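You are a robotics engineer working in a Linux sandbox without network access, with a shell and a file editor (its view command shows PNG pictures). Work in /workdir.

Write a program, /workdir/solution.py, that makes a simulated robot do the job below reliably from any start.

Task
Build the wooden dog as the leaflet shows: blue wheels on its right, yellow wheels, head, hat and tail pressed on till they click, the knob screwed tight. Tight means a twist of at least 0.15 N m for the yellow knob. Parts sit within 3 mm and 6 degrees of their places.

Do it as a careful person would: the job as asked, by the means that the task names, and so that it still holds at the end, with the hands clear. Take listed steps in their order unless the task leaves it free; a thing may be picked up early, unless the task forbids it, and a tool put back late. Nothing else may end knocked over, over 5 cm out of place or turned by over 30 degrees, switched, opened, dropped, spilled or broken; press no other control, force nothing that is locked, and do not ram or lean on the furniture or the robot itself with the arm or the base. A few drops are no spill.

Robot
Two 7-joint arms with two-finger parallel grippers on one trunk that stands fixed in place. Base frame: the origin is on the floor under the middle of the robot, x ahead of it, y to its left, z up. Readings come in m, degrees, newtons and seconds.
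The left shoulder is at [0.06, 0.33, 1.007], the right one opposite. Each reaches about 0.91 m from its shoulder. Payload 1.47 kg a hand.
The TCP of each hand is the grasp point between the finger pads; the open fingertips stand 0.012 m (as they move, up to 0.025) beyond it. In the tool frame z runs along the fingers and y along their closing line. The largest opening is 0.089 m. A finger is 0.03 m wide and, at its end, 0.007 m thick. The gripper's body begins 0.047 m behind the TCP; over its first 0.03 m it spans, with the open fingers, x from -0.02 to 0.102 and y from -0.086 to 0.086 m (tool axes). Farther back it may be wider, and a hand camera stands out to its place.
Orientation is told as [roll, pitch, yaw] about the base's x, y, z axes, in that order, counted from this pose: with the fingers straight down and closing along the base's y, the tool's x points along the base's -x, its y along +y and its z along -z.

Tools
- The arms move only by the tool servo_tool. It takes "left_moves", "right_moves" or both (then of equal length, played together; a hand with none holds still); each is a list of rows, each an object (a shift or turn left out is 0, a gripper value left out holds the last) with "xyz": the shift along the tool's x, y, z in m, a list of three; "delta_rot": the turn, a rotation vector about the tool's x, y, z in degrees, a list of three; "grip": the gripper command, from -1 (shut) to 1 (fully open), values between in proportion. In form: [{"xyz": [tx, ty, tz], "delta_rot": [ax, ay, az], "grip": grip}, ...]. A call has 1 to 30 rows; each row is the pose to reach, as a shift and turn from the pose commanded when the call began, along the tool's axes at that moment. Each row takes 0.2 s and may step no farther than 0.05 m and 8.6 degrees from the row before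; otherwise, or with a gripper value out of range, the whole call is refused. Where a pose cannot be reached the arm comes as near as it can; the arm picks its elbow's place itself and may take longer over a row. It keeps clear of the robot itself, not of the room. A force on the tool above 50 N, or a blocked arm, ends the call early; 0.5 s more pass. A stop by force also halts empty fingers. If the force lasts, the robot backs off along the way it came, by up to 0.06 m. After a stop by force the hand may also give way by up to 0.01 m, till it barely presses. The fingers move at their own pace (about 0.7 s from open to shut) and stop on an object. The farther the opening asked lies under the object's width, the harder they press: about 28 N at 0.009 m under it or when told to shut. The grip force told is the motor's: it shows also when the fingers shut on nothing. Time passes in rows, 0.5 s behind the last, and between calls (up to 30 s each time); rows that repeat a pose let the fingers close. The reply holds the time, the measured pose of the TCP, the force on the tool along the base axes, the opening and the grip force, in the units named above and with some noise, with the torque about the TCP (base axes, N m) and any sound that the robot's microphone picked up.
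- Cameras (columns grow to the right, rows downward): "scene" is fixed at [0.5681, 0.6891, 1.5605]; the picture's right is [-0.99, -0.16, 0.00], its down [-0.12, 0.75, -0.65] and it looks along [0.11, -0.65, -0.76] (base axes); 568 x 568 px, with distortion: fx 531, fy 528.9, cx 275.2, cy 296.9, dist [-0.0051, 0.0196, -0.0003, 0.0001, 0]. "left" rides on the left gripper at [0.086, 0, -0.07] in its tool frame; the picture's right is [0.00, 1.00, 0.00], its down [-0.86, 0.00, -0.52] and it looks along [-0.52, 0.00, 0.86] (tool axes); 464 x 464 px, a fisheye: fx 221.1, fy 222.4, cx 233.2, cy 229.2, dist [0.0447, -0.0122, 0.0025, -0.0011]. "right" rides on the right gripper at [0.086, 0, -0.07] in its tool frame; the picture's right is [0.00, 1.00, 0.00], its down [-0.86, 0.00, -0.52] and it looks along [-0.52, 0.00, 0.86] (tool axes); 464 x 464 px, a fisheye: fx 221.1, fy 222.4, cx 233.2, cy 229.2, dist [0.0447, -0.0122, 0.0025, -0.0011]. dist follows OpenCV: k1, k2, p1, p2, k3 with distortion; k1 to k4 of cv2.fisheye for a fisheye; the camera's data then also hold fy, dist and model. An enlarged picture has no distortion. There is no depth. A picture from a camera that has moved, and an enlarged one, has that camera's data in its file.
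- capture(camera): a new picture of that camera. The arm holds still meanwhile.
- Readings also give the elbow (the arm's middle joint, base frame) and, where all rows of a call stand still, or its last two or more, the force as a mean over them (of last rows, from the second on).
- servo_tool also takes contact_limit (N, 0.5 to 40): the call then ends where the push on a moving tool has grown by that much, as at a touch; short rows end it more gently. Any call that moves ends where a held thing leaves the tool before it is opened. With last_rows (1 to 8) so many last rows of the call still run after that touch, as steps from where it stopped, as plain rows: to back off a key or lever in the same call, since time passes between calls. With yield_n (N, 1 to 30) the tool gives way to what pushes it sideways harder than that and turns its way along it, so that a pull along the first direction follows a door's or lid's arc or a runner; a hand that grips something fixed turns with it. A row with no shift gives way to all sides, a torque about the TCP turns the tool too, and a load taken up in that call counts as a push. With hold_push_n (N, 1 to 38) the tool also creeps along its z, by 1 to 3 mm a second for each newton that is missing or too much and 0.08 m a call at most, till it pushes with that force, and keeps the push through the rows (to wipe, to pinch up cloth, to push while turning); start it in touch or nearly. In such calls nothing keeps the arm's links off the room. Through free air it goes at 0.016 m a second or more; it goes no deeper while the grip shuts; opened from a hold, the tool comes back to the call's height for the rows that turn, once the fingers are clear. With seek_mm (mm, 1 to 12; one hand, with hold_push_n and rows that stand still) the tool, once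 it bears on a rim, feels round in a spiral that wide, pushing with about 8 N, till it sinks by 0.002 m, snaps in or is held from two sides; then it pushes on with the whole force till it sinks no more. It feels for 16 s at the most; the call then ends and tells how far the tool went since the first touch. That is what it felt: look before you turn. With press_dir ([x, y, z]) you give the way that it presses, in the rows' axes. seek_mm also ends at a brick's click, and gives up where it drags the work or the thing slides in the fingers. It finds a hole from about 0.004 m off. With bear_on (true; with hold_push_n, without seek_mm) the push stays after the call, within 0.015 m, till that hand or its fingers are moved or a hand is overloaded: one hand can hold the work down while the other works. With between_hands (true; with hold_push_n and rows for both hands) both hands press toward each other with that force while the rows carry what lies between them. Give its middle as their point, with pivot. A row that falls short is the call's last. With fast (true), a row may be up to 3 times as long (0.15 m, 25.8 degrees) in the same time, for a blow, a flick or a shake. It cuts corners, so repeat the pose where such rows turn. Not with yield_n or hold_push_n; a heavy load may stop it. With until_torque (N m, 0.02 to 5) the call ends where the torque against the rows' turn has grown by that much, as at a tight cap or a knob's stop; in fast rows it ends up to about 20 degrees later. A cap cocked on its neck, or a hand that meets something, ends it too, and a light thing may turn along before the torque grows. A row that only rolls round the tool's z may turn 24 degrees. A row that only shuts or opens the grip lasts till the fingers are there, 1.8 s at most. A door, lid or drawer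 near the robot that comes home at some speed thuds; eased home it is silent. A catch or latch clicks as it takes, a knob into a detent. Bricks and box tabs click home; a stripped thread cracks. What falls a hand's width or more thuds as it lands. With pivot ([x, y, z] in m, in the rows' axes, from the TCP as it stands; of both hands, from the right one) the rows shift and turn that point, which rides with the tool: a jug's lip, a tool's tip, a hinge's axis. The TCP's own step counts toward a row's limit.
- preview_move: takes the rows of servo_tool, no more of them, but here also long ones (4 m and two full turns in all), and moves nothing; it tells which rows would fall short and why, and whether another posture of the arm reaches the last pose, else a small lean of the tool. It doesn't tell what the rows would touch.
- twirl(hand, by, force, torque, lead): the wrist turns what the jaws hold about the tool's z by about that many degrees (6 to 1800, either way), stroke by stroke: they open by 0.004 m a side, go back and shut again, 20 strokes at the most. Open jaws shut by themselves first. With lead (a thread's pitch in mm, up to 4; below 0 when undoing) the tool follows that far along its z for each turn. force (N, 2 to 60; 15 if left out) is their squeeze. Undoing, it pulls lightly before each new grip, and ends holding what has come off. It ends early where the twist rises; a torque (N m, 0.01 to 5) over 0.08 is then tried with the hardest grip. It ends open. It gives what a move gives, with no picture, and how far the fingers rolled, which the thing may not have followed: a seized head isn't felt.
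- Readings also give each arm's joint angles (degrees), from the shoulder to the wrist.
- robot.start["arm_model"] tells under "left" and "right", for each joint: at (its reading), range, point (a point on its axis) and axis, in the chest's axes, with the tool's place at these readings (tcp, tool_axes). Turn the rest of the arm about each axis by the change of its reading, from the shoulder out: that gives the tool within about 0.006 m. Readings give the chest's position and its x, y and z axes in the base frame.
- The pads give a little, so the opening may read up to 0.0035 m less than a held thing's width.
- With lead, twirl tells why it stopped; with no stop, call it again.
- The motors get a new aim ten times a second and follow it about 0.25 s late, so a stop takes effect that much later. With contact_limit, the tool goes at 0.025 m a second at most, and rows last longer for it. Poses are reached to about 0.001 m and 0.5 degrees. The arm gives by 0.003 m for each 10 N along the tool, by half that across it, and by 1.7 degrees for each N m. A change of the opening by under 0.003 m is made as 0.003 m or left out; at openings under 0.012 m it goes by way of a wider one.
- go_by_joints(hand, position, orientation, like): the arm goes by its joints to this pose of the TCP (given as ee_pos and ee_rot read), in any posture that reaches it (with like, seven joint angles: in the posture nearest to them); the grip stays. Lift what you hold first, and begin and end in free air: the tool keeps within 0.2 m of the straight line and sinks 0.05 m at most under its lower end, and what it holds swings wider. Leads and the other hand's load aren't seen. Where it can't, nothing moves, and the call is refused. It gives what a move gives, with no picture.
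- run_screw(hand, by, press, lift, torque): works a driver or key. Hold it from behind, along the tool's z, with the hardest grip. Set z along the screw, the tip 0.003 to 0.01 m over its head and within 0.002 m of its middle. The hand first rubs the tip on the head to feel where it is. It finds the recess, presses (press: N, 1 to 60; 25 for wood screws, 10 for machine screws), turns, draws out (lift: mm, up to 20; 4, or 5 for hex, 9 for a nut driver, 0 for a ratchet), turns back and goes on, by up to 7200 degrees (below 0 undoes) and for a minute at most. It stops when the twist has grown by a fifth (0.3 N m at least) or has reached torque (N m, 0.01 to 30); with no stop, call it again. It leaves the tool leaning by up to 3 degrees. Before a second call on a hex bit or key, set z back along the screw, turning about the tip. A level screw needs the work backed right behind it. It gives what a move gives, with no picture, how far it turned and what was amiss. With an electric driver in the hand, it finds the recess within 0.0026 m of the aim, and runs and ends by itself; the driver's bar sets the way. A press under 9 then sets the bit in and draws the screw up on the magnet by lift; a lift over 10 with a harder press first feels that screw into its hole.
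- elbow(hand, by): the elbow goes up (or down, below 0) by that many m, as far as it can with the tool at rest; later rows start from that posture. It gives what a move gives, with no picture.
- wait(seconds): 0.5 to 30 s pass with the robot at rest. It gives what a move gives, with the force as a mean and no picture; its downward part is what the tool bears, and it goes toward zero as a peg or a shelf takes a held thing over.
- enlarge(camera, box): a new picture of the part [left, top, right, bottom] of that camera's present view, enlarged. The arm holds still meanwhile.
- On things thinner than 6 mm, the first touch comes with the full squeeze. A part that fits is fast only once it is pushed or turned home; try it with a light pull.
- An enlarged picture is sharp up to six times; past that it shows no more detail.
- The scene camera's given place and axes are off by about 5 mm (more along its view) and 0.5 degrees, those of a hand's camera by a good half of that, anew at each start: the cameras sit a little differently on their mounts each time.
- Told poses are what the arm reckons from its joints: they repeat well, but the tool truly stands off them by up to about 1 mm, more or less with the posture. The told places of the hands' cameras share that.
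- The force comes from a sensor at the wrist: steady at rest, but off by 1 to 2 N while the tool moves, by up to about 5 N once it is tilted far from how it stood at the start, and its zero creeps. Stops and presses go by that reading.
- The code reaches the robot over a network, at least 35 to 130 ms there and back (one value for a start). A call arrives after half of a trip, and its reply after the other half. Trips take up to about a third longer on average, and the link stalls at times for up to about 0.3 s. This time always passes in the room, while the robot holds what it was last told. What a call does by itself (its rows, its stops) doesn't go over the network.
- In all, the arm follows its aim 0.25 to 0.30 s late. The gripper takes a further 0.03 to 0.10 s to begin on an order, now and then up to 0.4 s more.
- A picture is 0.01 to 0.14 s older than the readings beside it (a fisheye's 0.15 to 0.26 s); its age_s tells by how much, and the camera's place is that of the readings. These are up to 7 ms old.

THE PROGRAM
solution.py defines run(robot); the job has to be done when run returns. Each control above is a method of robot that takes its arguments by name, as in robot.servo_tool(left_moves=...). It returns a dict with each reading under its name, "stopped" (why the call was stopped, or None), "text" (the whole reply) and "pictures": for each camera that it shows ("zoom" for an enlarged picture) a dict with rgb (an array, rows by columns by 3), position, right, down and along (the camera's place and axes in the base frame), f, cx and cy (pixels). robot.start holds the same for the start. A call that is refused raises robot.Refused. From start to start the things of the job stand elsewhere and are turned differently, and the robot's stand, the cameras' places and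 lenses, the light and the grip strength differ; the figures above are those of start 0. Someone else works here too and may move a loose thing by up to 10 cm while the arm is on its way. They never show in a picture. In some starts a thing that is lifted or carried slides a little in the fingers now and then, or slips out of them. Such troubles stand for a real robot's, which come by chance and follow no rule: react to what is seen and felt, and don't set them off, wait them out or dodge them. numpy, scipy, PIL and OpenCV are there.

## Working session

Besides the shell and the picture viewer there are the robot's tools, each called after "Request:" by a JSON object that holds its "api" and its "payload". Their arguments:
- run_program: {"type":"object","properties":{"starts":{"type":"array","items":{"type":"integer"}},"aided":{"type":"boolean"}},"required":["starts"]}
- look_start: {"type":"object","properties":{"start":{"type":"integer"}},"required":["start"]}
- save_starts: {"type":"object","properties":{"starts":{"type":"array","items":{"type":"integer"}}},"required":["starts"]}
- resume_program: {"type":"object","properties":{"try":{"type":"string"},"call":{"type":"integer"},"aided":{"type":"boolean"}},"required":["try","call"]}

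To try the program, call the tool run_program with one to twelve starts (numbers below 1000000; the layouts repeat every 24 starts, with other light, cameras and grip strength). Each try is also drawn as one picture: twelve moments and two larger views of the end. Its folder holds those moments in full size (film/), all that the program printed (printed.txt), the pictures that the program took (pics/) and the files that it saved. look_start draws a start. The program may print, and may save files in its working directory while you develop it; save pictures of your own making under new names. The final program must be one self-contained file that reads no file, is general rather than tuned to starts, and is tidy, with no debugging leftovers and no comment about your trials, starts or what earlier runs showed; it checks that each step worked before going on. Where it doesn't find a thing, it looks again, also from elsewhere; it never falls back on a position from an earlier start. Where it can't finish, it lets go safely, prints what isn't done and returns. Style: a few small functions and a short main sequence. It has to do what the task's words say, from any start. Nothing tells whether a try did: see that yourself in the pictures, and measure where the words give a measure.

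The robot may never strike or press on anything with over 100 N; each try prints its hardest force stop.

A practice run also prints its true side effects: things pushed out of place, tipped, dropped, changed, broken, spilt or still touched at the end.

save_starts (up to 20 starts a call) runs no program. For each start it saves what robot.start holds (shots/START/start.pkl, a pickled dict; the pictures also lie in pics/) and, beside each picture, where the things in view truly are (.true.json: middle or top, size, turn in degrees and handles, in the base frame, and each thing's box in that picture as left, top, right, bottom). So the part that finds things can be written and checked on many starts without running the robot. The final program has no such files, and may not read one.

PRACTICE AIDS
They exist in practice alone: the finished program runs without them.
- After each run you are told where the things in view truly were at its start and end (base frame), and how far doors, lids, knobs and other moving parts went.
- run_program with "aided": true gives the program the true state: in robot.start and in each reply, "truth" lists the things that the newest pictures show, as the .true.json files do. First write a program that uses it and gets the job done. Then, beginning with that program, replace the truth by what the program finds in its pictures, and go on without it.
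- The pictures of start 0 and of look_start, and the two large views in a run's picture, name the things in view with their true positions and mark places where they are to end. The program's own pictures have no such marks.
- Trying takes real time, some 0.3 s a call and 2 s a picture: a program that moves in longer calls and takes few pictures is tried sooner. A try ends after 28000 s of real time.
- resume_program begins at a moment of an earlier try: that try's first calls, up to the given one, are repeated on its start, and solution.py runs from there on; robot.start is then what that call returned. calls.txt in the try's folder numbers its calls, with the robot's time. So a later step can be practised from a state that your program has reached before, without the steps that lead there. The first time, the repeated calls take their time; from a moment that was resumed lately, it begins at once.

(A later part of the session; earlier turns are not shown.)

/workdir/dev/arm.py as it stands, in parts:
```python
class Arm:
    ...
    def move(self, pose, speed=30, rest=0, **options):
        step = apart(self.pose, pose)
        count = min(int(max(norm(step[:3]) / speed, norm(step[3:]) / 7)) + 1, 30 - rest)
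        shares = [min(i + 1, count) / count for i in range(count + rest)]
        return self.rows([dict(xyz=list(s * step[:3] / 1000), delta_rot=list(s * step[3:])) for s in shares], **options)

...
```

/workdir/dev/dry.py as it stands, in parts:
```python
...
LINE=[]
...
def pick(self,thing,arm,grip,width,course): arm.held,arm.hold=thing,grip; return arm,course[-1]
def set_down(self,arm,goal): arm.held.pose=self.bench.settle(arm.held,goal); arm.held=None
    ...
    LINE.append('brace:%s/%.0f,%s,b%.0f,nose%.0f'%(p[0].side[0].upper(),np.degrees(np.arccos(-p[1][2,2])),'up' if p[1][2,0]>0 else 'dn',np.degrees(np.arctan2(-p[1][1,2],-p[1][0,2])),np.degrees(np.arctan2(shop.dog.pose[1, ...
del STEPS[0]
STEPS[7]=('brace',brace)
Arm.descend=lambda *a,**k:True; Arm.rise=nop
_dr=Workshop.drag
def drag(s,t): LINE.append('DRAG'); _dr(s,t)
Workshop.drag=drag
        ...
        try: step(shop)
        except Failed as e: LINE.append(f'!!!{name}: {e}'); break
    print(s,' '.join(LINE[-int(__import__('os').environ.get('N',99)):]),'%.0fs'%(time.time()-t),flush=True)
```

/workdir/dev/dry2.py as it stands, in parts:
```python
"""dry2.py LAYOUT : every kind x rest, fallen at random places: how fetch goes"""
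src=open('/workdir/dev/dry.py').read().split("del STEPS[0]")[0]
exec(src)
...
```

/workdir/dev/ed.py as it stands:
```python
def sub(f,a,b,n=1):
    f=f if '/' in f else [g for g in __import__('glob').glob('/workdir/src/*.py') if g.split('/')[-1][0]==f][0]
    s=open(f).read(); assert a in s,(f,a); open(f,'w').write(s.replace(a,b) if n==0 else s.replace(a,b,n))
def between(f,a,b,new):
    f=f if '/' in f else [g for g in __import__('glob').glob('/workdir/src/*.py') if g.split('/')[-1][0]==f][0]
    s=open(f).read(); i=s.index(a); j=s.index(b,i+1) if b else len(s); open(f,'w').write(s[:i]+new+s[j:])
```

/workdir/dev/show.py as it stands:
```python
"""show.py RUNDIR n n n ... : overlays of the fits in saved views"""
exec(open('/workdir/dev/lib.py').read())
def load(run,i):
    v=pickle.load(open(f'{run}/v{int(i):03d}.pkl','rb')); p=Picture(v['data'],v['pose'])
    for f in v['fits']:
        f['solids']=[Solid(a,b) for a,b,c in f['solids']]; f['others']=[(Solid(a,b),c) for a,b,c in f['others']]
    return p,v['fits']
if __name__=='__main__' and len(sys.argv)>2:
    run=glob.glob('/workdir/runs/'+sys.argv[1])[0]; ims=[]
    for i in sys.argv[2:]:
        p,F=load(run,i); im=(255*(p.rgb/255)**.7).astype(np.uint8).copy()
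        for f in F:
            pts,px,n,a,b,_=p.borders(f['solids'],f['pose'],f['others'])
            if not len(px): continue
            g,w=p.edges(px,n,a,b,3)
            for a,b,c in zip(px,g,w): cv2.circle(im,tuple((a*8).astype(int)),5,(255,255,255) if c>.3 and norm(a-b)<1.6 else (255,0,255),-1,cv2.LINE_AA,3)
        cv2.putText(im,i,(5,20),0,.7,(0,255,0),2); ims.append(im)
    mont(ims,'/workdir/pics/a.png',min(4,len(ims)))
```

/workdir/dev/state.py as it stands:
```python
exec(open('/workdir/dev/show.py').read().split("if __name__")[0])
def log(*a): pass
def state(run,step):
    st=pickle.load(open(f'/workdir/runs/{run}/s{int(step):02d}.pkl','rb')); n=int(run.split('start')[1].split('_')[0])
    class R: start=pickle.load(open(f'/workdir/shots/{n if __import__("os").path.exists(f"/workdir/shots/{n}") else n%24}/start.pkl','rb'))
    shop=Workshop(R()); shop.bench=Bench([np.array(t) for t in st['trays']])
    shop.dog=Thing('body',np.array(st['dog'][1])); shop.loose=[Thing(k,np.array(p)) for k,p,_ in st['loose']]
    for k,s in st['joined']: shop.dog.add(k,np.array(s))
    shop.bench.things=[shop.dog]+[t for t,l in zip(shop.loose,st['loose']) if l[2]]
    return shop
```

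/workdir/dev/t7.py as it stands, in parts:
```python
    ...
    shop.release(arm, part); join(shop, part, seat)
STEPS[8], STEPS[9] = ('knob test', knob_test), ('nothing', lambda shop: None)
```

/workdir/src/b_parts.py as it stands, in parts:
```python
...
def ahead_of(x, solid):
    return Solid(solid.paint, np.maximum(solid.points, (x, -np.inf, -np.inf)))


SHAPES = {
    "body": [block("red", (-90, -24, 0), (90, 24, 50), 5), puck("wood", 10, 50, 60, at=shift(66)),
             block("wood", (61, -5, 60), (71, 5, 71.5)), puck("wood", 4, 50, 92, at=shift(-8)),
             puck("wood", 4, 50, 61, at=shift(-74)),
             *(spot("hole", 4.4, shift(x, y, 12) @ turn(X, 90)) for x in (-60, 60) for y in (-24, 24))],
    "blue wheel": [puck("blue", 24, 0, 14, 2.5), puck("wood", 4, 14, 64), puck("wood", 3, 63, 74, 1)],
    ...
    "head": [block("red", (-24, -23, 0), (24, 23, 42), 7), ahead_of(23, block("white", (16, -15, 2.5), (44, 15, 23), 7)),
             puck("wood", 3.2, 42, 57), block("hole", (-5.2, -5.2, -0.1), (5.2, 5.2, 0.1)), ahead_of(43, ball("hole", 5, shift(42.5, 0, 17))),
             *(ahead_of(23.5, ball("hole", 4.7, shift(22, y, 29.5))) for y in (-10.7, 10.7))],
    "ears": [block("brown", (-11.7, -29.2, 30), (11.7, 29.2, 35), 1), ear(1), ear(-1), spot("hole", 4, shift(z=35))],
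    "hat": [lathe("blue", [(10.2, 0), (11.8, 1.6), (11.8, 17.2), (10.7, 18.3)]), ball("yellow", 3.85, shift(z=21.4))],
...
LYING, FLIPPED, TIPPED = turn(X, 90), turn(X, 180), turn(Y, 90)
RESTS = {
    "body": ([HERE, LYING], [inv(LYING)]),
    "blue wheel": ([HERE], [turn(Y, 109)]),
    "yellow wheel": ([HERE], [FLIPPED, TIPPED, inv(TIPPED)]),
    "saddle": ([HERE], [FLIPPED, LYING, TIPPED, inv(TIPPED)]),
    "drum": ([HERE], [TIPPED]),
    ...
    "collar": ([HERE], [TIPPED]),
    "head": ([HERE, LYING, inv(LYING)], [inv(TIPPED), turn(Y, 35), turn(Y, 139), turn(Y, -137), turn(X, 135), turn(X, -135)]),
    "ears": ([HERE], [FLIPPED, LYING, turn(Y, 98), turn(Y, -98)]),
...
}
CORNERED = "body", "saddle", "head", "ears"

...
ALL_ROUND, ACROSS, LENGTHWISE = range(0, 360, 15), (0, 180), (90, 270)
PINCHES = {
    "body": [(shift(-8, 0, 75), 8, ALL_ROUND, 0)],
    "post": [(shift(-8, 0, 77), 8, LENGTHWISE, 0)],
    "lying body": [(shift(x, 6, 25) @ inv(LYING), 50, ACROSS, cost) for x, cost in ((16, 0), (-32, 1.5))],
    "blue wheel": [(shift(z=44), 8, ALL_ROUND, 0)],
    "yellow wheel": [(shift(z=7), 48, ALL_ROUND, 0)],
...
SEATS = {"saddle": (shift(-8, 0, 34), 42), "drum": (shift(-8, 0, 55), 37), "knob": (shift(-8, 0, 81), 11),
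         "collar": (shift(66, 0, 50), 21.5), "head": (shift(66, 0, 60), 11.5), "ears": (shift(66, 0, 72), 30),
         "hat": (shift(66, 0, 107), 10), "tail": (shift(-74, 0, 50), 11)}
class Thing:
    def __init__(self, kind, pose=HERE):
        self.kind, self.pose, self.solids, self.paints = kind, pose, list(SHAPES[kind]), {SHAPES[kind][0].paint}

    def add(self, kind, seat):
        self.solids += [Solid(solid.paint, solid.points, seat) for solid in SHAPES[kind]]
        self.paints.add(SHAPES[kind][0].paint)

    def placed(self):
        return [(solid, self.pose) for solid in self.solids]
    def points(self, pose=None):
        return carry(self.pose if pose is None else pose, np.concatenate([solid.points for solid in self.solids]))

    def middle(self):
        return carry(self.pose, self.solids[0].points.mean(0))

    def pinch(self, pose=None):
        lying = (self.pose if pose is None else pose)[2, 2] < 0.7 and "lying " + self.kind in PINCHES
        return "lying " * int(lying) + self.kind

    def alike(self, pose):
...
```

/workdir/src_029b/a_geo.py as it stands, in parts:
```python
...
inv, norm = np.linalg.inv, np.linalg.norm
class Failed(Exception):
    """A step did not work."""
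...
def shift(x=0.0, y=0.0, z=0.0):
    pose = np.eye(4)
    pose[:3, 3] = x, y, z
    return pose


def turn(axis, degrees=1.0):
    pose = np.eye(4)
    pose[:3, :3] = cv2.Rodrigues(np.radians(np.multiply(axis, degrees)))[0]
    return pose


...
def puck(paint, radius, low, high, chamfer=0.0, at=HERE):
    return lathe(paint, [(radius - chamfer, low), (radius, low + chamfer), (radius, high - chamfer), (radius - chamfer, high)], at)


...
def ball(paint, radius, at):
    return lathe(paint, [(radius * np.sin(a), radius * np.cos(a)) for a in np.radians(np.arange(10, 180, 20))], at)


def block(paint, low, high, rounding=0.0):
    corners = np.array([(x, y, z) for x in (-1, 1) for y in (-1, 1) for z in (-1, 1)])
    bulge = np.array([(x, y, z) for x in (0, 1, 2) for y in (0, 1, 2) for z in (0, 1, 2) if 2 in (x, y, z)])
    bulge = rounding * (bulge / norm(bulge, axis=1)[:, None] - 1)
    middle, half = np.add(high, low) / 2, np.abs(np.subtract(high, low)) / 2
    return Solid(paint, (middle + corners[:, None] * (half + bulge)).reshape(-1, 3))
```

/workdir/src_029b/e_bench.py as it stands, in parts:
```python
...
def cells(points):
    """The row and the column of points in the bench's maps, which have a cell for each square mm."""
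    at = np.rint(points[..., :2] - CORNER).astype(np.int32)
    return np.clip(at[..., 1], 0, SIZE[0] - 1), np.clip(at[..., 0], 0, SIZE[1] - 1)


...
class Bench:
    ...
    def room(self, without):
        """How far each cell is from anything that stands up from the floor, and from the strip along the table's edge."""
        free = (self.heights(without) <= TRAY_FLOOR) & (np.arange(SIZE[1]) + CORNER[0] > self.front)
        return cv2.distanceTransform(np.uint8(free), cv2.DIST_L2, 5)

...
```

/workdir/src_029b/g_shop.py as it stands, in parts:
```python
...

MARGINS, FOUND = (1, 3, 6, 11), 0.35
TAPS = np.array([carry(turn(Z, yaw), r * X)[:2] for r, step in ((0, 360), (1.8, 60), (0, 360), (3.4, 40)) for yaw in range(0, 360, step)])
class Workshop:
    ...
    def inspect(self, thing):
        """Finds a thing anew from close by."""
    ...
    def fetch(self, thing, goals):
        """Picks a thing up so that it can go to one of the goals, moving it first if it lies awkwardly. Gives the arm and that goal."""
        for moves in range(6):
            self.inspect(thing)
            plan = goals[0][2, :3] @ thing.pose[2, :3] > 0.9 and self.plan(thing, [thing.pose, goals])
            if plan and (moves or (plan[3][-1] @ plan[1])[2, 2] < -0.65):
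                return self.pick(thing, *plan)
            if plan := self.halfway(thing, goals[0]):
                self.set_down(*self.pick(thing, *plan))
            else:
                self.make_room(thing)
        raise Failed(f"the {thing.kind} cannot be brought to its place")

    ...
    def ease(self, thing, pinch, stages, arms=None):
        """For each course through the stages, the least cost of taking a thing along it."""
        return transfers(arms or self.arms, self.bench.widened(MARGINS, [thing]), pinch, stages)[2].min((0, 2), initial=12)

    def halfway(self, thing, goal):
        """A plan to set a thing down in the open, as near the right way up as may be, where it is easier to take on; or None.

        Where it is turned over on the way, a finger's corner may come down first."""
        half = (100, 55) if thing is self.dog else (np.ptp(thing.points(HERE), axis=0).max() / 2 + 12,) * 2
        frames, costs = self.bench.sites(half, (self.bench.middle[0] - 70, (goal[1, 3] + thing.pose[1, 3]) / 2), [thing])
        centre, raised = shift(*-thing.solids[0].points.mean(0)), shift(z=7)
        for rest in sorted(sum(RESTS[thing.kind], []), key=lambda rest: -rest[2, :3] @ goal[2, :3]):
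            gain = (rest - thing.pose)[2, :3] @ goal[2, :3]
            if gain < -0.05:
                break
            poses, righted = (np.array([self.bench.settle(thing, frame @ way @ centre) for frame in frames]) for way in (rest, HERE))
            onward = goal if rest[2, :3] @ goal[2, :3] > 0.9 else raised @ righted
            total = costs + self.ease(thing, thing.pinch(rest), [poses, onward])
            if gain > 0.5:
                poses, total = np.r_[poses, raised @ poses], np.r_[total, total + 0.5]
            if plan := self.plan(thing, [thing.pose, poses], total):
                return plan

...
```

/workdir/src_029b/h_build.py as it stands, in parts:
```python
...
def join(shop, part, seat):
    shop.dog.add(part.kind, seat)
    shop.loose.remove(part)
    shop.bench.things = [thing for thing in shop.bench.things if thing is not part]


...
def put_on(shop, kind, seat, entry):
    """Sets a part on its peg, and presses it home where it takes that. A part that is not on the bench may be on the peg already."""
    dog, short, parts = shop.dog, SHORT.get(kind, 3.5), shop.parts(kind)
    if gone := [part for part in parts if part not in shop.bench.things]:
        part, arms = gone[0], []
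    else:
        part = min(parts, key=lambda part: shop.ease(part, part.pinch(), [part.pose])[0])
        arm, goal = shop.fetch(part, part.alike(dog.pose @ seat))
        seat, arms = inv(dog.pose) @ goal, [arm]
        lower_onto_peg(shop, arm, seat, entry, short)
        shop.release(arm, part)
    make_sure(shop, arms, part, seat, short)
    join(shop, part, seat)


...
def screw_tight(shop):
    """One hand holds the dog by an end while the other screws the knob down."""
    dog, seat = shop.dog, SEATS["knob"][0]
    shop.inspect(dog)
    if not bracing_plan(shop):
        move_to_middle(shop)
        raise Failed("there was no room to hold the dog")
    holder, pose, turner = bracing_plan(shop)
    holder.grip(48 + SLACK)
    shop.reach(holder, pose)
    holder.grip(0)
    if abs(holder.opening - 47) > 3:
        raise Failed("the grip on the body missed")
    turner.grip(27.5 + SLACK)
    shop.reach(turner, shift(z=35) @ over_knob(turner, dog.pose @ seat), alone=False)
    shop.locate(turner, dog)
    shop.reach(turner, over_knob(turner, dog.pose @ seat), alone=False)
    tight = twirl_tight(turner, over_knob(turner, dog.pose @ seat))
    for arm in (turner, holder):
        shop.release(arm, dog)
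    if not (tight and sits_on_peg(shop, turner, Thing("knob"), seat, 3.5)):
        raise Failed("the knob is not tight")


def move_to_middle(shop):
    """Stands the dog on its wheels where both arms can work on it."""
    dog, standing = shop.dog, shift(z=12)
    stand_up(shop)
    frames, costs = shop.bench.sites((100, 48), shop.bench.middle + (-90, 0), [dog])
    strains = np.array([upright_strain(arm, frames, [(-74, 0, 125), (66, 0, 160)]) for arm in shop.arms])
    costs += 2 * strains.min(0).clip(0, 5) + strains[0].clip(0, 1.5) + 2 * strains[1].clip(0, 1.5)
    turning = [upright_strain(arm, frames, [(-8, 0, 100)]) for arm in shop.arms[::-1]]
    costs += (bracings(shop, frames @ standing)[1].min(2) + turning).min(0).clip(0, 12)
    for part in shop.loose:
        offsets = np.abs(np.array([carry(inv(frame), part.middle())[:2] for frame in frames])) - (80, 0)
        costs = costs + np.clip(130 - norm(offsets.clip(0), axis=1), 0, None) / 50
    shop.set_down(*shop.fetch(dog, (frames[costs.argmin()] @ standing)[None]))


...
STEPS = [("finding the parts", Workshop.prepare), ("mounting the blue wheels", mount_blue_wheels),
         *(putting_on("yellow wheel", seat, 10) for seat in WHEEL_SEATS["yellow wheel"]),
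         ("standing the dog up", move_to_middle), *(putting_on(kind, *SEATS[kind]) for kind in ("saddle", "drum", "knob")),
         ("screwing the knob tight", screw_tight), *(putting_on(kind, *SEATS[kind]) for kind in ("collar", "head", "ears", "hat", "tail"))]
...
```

View /workdir/pics/a.png

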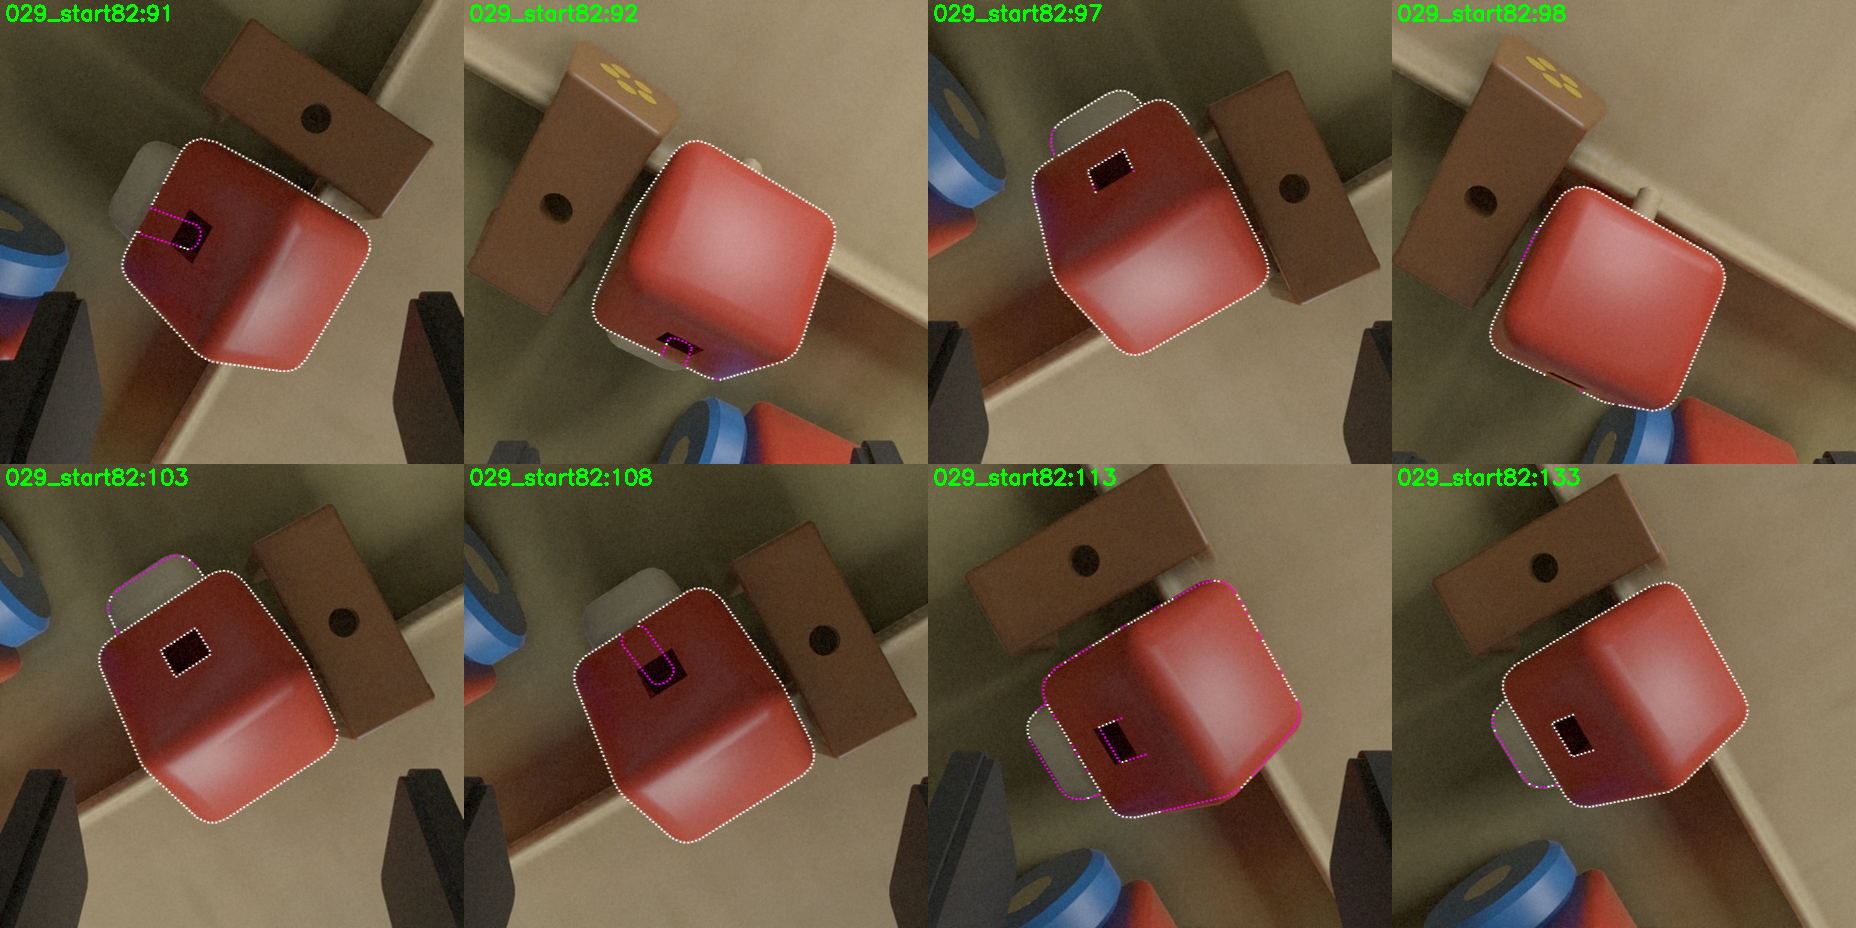

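```bash
cd /workdir && grep -l "no room to hold" runs/*/log.txt runs/*/printed.txt | head; cat > /tmp/e2.py <<'E'
exec(open('/workdir/dev/ed.py').read())
sub('b','''[inv(TIPPED), turn(Y, 35), turn(Y, 139)''','''[inv(TIPPED), turn(Y, 139)''')
sub('b','''CORNERED = "body"''','''SELF_RIGHTING = {"head": [turn(Y, 35)]}
CORNERED = "body"''')
sub('b','''puck("wood", 3.2, 42, 57), block("hole", (-5.2, -5.2, -0.1), (5.2, 5.2, 0.1)), ahead_of(43, ball("hole", 5, shift(42.5, 0, 17))),
             *(ahead_of(23.5, ball("hole", 4.7, shift(22, y, 29.5))) for y in (-10.7, 10.7))],''','''puck("wood", 3.2, 42, 57), block("hole", (-5.2, -5.2, -0.1), (5.2, 5.2, 0.1)),
             ahead_of(43, ball("hole", 5, shift(42.5, 0, 17))),
             *(ahead_of(23.5, ball("hole", 4.7, shift(22, y, 29.5))) for y in (-10.7, 10.7))],''')
sub('b','''    "post": [''','''    "body with drum": [(shift(-8, 0, 89), 8, ALL_ROUND, 0)],
    "body with knob": [(shift(-8, 0, 94), 27.5, ACROSS, 0)],
    "post": [''')
sub('b','''        self.kind, self.pose, self.solids, self.paints = kind, pose, list(SHAPES[kind]), {SHAPES[kind][0].paint}
''','''        self.kind, self.handle, self.pose = kind, kind, pose
        self.solids, self.paints = list(SHAPES[kind]), {SHAPES[kind][0].paint}
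''')
sub('b','''        self.paints.add(SHAPES[kind][0].paint)
''','''        self.paints.add(SHAPES[kind][0].paint)
        self.handle = "body with " + kind if "body with " + kind in PINCHES else self.handle
''')
sub('b','''        return "lying " * int(lying) + self.kind
''','''        return "lying " + self.kind if lying else self.handle

    def gap(self, other):
        """How far the other thing's middle is from this thing, seen from above."""
        return norm((self.points() - other.middle())[:, :2], axis=1).min()
''')
sub('g','''sorted(sum(RESTS[thing.kind], []), key''','''sorted(sum(RESTS[thing.kind], SELF_RIGHTING.get(thing.kind, [])), key''')
between('g','''            else:
                self.make_room(thing)''','''    def drag(''','''            elif self.bench.room(self.bench.things)[cells(thing.points())].min() <= 14 or not self.make_room(thing):
                self.drag(thing)
        raise Failed(f"the {thing.kind} cannot be brought to its place")

    def make_room(self, thing):
        """Moves the nearest part away from a thing. Tells whether there was one to move."""
        for other in sorted((other for other in self.loose if other is not thing and other in self.bench.things), key=thing.gap):
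            if thing.gap(other) < 110:
                self.inspect(other)
                if plan := self.halfway(other, other.pose):
                    self.set_down(*self.pick(other, *plan))
                    return True
        return False

''')
sub('g','''[2].min((0, 2), initial=12)''','''[2].min((0, 2), initial=HOPELESS)''')
sub('g','''MARGINS, FOUND = (1, 3, 6, 11), 0.35''','''MARGINS, FOUND, HOPELESS = (1, 3, 6, 11), 0.35, 12''')
sub('h','''        part = min(parts, key=lambda part: shop.ease(part, part.pinch(), [part.pose])[0])
''','''        costs = {part: shop.ease(part, part.pinch(), [part.pose])[0] for part in parts}
        part = min(parts, key=costs.get)
        if costs[part] == HOPELESS and dog.gap(part) < 80 and kind in SEATS:
            move_to_middle(shop)
''')
sub('h','''        move_to_middle(shop)
        raise Failed("there was no room''','''        shop.make_room(dog)
        raise Failed("there was no room''')
sub('h','''.min(0).clip(0, 12)''','''.min(0).clip(0, HOPELESS)''')
sub('h','''        costs = costs + np.clip(130 - norm(offsets.clip(0), axis=1), 0, None) / 50
''','''        costs += np.interp(norm(offsets.clip(0), axis=1), (40, 80, 130), (5, 1.2, 0))
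''')
E
python /tmp/e2.py
cat > dev/dry3.py <<'E'
"""dry3.py STEP RUNS.. : dry run from a saved state"""
import sys
ARGS=sys.argv[1:]; sys.argv=sys.argv[:1]
src=open('/workdir/dev/dry.py').read().split("del STEPS[0]")
exec(src[0]); exec(src[1].split("class R")[0].replace('STEPS[7]','STEPS[8]'))
exec('def state'+open('/workdir/dev/state.py').read().split('def state')[1])
cv2.setNumThreads(1)
for run in sorted(sum((glob.glob('/workdir/runs/'+a) for a in ARGS[1:]),[])):
    run=run.split('/')[-1]; shop=state(run,ARGS[0]); t=time.time(); LINE.clear()
    for name,step in STEPS[int(ARGS[0]):]:
        for a in shop.arms: a.clicked=False
        try: step(shop)
        except Failed as e: LINE.append(f'!!!{name}: {e}'); break
        if step is move_to_middle: LINE.append(str(sorted(round(shop.dog.gap(p)) for p in shop.loose)[:2]))
    print(run,' '.join(LINE),'%.0fs'%(time.time()-t),flush=True)
E
(python dev/dry3.py 13 029_start81; python dev/dry3.py 4 '028_*') > /tmp/d1.txt 2>&1 & python dev/dry3.py 4 '029_*' > /tmp/d2.txt 2>&1; wait; cat /tmp/d1.txt /tmp/d2.txt
```

```text
029_start81 body:L1.3@636,-96 _tai:L1.9 _tai:L3.2/66,30 tail:L1.4 21s
028_start60 body:L0.8@668,-48 [69, 92] sadd:R1.8 drum:R0.5 knob:R1.1 brace:L/68,up,b120,nose120 coll:L1.6 head:R6.0/22,68 head:R0.9 ears:R1.8 hat:R1.0 _tai:L1.5 _tai:L3.0/66,30 tail:L2.3/30,30 33s
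028_start61 body:L0.4@580,104 [58, 117] sadd:R1.7 drum:L0.3 knob:R1.0 brace:L/45,dn,b120,nose-60 coll:L0.8 head:R2.5/60,30 head:L0.5 ears:R1.6 hat:R0.9 tail:L0.6 18s
028_start62 body:L0.6@628,208 [58, 103] sadd:R2.6/30,30 drum:R1.0/30,30 knob:R1.6/30,30 brace:R/45,dn,b-90,nose90 coll:L1.1 head:R2.2/60,30 head:L0.8 ears:R4.2/60,60 ears:R0.7 ears:L1.5 hat:R2.1/45,45 _tai:L5.5 _tai:L3.1/66,30 tail:L1.1 42s
028_start63 body:L0.4@596,328 [67, 82] sadd:L3.8/45,45 drum:R2.3/45,45 knob:R2.9/45,45 brace:R/68,up,b-90,nose-90 coll:L1.8 head:R3.0/30,60 head:L0.5 ears:L1.6 hat:R1.8/30,30 _tai:L2.6 _tai:L3.1/66,30 tail:L1.1 31s
028_start64 body:L0.8/30,30@676,-96 [71, 96] sadd:R1.5 drum:R0.6 knob:R1.0 brace:L/68,up,b120,nose120 coll:L1.5 head:R3.4/22,68 head:R0.7 ears:R2.0 hat:R1.0 _tai:L2.8/66,30 tail:R2.3/30,30 21s
028_start65 body:L0.5@604,280 [65, 147] sadd:R3.7/45,45 drum:L0.3 knob:R2.0/30,30 brace:R/68,up,b-90,nose90 coll:L0.9 head:R3.1/30,60 head:L0.5 ears:L1.9/30,30 hat:R3.0/45,45 tail:L1.2 12s
028_start66 body:L0.7@628,-88 [77, 157] sadd:R1.3 sadd:R1.4 drum:R0.4 knob:R0.8 brace:L/68,up,b120,nose120 coll:L1.2 head:R2.4/30,60 head:R0.6 ears:R1.5 hat:R0.8 _tai:L2.8/66,30 tail:R1.8 29s
028_start67 body:L0.4@660,296 [59, 66] sadd:L1.6 drum:R3.6/60,60 drum:R0.5 drum:L0.5 knob:R3.3/60,60 knob:R0.9 knob:L0.9 brace:R/68,up,b-105,nose-105 coll:L0.8 head:R2.6/60,30 head:L0.7 ears:R2.4/45,45 hat:R2.0/30,30 _tai:L3.6 _tai:L3.1/66,30 tail:L0.7 58s
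028_start68 body:L0.5@604,328 [105, 167] sadd:L3.5/30,30 drum:R2.3/45,45 knob:R2.3/45,45 brace:R/68,up,b-90,nose90 coll:L0.7 head:R2.4/60,30 head:L0.5 ears:L1.5 hat:L3.5/60,60 hat:R0.7 hat:L0.7 _tai:L2.0 _tai:L3.1/66,30 tail:L1.1 47s
028_start69 body:L0.4@620,48 [86, 109] sadd:R2.1 drum:R0.6 knob:R1.2 brace:L/45,dn,b120,nose-60 coll:L1.3 head:R2.4/60,30 head:R0.7 ears:L1.5 hat:R1.0 _tai:L2.7/66,30 tail:L0.6 20s
028_start70 body:L0.7@636,-96 [54, 142] sadd:R1.9 drum:R0.3 knob:R1.8/30,30 brace:L/68,up,b120,nose120 coll:L1.0 head:R0.5 ears:R1.5 hat:R1.0 _tai:L2.1 _tai:L2.9/66,30 tail:R1.3 32s
028_start71 body:L0.6@644,104 [53, 90] sadd:R2.5/30,30 drum:L0.4 knob:R1.2 brace:R/45,dn,b-75,nose105 coll:L0.9 head:R2.0 head:R2.4/60,30 head:L0.7 ears:L1.5 hat:R1.5 _tai:L1.2 _tai:L2.9/66,30 tail:L0.8 64s
029_start72 body:L0.4@620,0 [62, 135] sadd:L2.9 drum:R0.5 knob:R0.9 brace:L/45,dn,b120,nose-60 coll:L2.7 head:R2.4/30,60 head:R0.7 ears:R1.6 hat:R1.0 DRAG _tai:L1.3 _tai:L2.8/66,30 tail:L0.6 55s
029_start73 body:L0.5@636,-88 [75, 174] sadd:R1.3 drum:R0.4 knob:R0.8 brace:L/45,dn,b90,nose-90 coll:R1.1 head:R1.9/60,30 head:R0.6 ears:R1.4 hat:R0.9 _tai:L5.1 _tai:L2.9/66,30 tail:L1.3 35s
029_start74 body:L0.4@620,96 [72, 85] sadd:R1.7 drum:R1.0 knob:R1.1 brace:R/68,up,b-120,nose-120 coll:L0.8 head:L4.4/22,68 head:R0.5 ears:R1.5 hat:R1.0 _tai:L1.1 _tai:L3.1/66,30 tail:L0.6 42s
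029_start75 body:L0.4@620,-48 [69, 98] sadd:R1.7 drum:R0.3 knob:R0.7 brace:L/45,dn,b105,nose-75 coll:R0.8 head:R0.5 ears:R2.0/30,30 hat:R0.7 tail:L0.7 9s
029_start76 body:L0.9@636,96 [125, 151] sadd:R2.3/30,30 drum:R1.0 knob:R2.0/30,30 brace:R/38,dn,b-90,nose90 coll:L1.3 head:L1.9/60,30 head:L0.5 ears:L2.5/45,45 hat:R1.6/30,30 _tai:L1.5 _tai:L6.0/66,30 tail:L1.2 35s
029_start77 body:L0.9@660,64 [66, 133] sadd:R1.9 drum:R0.6 knob:R1.4 brace:R/45,dn,b-105,nose75 coll:L1.1 head:R2.0/60,30 head:R0.9/30,30 ears:L1.8 hat:R1.6/30,30 _tai:L5.7 _tai:L3.3/66,30 tail:L0.9 35s
029_start78 body:L0.3@564,80 [69, 113] sadd:R2.6 drum:R0.5 knob:R1.0 brace:L/45,dn,b90,nose-90 coll:L0.9 head:R4.0/22,68 head:L0.7 ears:R1.3 hat:R0.9 tail:L1.2 17s
029_start79 body:L0.8@692,336 [53, 55] sadd:L1.4 drum:R0.5 drum:L0.5 knob:R0.6 knob:L1.0 brace:R/68,up,b-135,nose-135 coll:L0.9 head:R2.1/60,30 head:L0.7 ears:R3.2/45,45 hat:R2.4/45,45 _tai:L5.8/66,30 tail:L1.7 42s
029_start80 body:L0.5@580,8 [102, 124] sadd:R1.3 drum:R0.5 knob:R1.1 brace:L/45,dn,b90,nose90 coll:L0.8 head:R2.4/30,60 head:R0.7 ears:R1.4 hat:R1.0 _tai:L1.4 _tai:L3.2/66,30 tail:L1.2 43s
029_start81 body:L0.7@668,184 [42, 137] sadd:L1.8 drum:R1.2/30,30 knob:R1.7/30,30 brace:R/45,dn,b-90,nose90 coll:L2.0 head:R2.7/30,60 head:L1.0 ears:R1.1 ears:L2.0/30,30 hat:R2.2/45,45 _tai:L6.3 _tai:L3.0/66,30 tail:L1.2 39s
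029_start82 body:L0.5@588,48 [89, 110] sadd:R1.5 drum:R0.5 knob:R0.9 brace:L/45,dn,b90,nose90 coll:L0.7 head:R2.6/30,60 head:R0.6 ears:R1.8 hat:R1.0 _tai:L2.0 _tai:L3.2/66,30 tail:L1.2 35s
029_start83 body:L0.7@652,48 [74, 115] sadd:R1.6 drum:R0.6 knob:R1.1 brace:L/45,dn,b75,nose75 coll:L1.0 head:R2.2/45,45 head:R0.8/30,30 ears:R2.0/30,30 hat:R1.5 _tai:L1.5 _tai:L3.0/66,30 tail:L1.0 33s
```

Request:
{"api": "save_starts", "payload": {"starts": [81,82]}}

```text
shots/81: start.pkl, pics/000_scene.true.json, pics/000_right.true.json, pics/000_left.true.json
shots/82: start.pkl, pics/000_scene.true.json, pics/000_right.true.json, pics/000_left.true.json
```

```bash
cd /workdir && sed -n 768,782p runs/029_start82/calls.txt | cut -c1-150; python dev/dry2.py 10 head 2>&1 | cut -c1-200; python dev/mk.py trace resume=029_start81:13
```

```text
768 1533.2 s servo_tool
769 1534.2 s servo_tool
770 1537.3 s servo_tool
771 1538.5 s servo_tool
772 1542.1 s servo_tool
773 1543.3 s servo_tool
774 1544.2 s servo_tool
775 1545.4 s servo_tool
776 1546.6 s servo_tool
777 1551.3 s servo_tool
778 1553.6 s servo_tool
779 1554.7 s wait
780 1554.8 s enlarge
781 1557.6 s servo_tool
782 1558.6 s wait
head 0 wall [ 538. -206.] L1.5 1s
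head 1 open [ 593. -194.] R3.2/30,60 L0.4 6s
head 1 wall [ 615. -110.] R2.4/60,30 L0.4 6s
head 2 open [ 610. -185.] L2.2/60,30 L0.4 7s
head 2 wall [ 548. -124.] R3.6/30,60 L0.8 6s
head 3 open [ 609. -134.] R1.7/30,60 L0.4 6s
head 3 wall [ 527. -163.] R1.9/30,60 L0.4 6s
head 4 open [ 638. -167.] R2.9/66,18 R1.5/42,5 R1.6/60,30 L0.4 57s
head 4 wall [ 540. -189.] R4.8/44,60 L0.5/35,0 L0.4 18s
head 5 open [ 620. -198.] R1.4/42,5 R1.4/45,45 L0.4 23s
head 5 wall [ 603. -141.] R1.6/42,5 R1.6/60,30 L0.4 22s
head 6 open [ 565. -199.] R2.2/15,30 L2.2/45,45 L0.4 28s
head 6 wall [ 628. -124.] R1.9/40,5 R2.1/60,30 L0.4 33s
head 7 open [ 654. -130.] R2.2/40,5 R2.1/60,30 L0.9/30,30 29s
head 7 wall [ 637. -131.] R1.9/40,5 R2.1/60,30 L0.9/30,30 39s
call 934 putting the tail on
```

Request:
{"api": "resume_program", "payload": {"try": "029_start81", "call": 934}}

```text
start 81: the program ran to its end; ended at 1977 s after 105 calls; force stops 0; side effects: none; picture: runs/031_start81/film.png
truly, at the start (base frame, m): wooden dog body middle [0.723, -0.127, 0.751], turned -79.0 degrees; blue wheel with axle middle [0.745, 0.014, 0.742], turned 131.0 degrees; blue wheel with axle middle [0.582, -0.064, 0.742], turned 23.0 degrees; gold dog collar middle [0.756, 0.392, 0.71], turned 146.0 degrees; pair of dog ears middle [0.767, -0.558, 0.725], turned 176.0 degrees; green saddle middle [0.609, -0.154, 0.715], turned 136.0 degrees; little drum middle [0.633, -0.608, 0.718], turned 85.0 degrees; yellow wheel middle [0.669, 0.113, 0.717], turned -82.0 degrees; yellow wheel middle [0.633, 0.223, 0.717], turned 41.0 degrees; wooden dog head middle [0.614, -0.307, 0.733], turned 148.0 degrees; yellow knob middle [0.661, -0.474, 0.721], turned -41.0 degrees; wooden dog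 tail middle [0.753, 0.276, 0.719], turned 15.0 degrees; little blue hat middle [0.772, -0.37, 0.723], turned 56.0 degrees; tray of dog parts middle [0.69, -0.39, 0.712], turned -90.0 degrees; tray of wheels middle [0.715, 0.211, 0.712], turned -82.0 degrees; middle birch drawer middle [0.681, -0.478, 0.591], slid to 0.0 (shut 0.0, open 0.304)
truly, at the end (base frame, m): wooden dog body middle [0.636, -0.097, 0.762], turned 90.0 degrees; blue wheel with axle middle [0.632, -0.157, 0.729], turned 89.0 degrees; blue wheel with axle middle [0.632, -0.037, 0.729], turned 90.0 degrees; gold dog collar middle [0.635, -0.162, 0.771], turned 24.0 degrees; pair of dog ears middle [0.635, -0.163, 0.806], turned -92.0 degrees; green saddle middle [0.636, -0.089, 0.761], turned -90.0 degrees; little drum middle [0.636, -0.089, 0.784], turned -23.0 degrees; yellow wheel middle [0.667, -0.037, 0.729], turned -90.0 degrees; yellow wheel middle [0.667, -0.157, 0.729], turned 90.0 degrees; wooden dog head middle [0.635, -0.173, 0.805], turned 90.0 degrees; yellow knob middle [0.636, -0.089, 0.808], turned -179.0 degrees; wooden dog tail middle [0.636, -0.023, 0.791], turned 87.0 degrees; little blue hat middle [0.635, -0.163, 0.836], turned -81.0 degrees; left birch drawer middle [0.681, -0.056, 0.591], slid to 0.0 (shut 0.0, open 0.304); tray of wheels middle [0.715, 0.211, 0.712], turned -82.0 degrees; tray of dog parts middle [0.69, -0.39, 0.712], turned -90.0 degrees
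truly, parts that move: middle birch drawer slides from 0 (shut) to 304 (open) mm: 0 at the start, 0 to 0 on the way, 0 at the end; top grey drawer slides from 0 (shut) to 296 (open) mm: 0 at the start, 0 to 0 on the way, 0 at the end; left birch drawer slides from 0 (shut) to 304 (open) mm: 0 at the start, 0 to 0 on the way, 0 at the end
```

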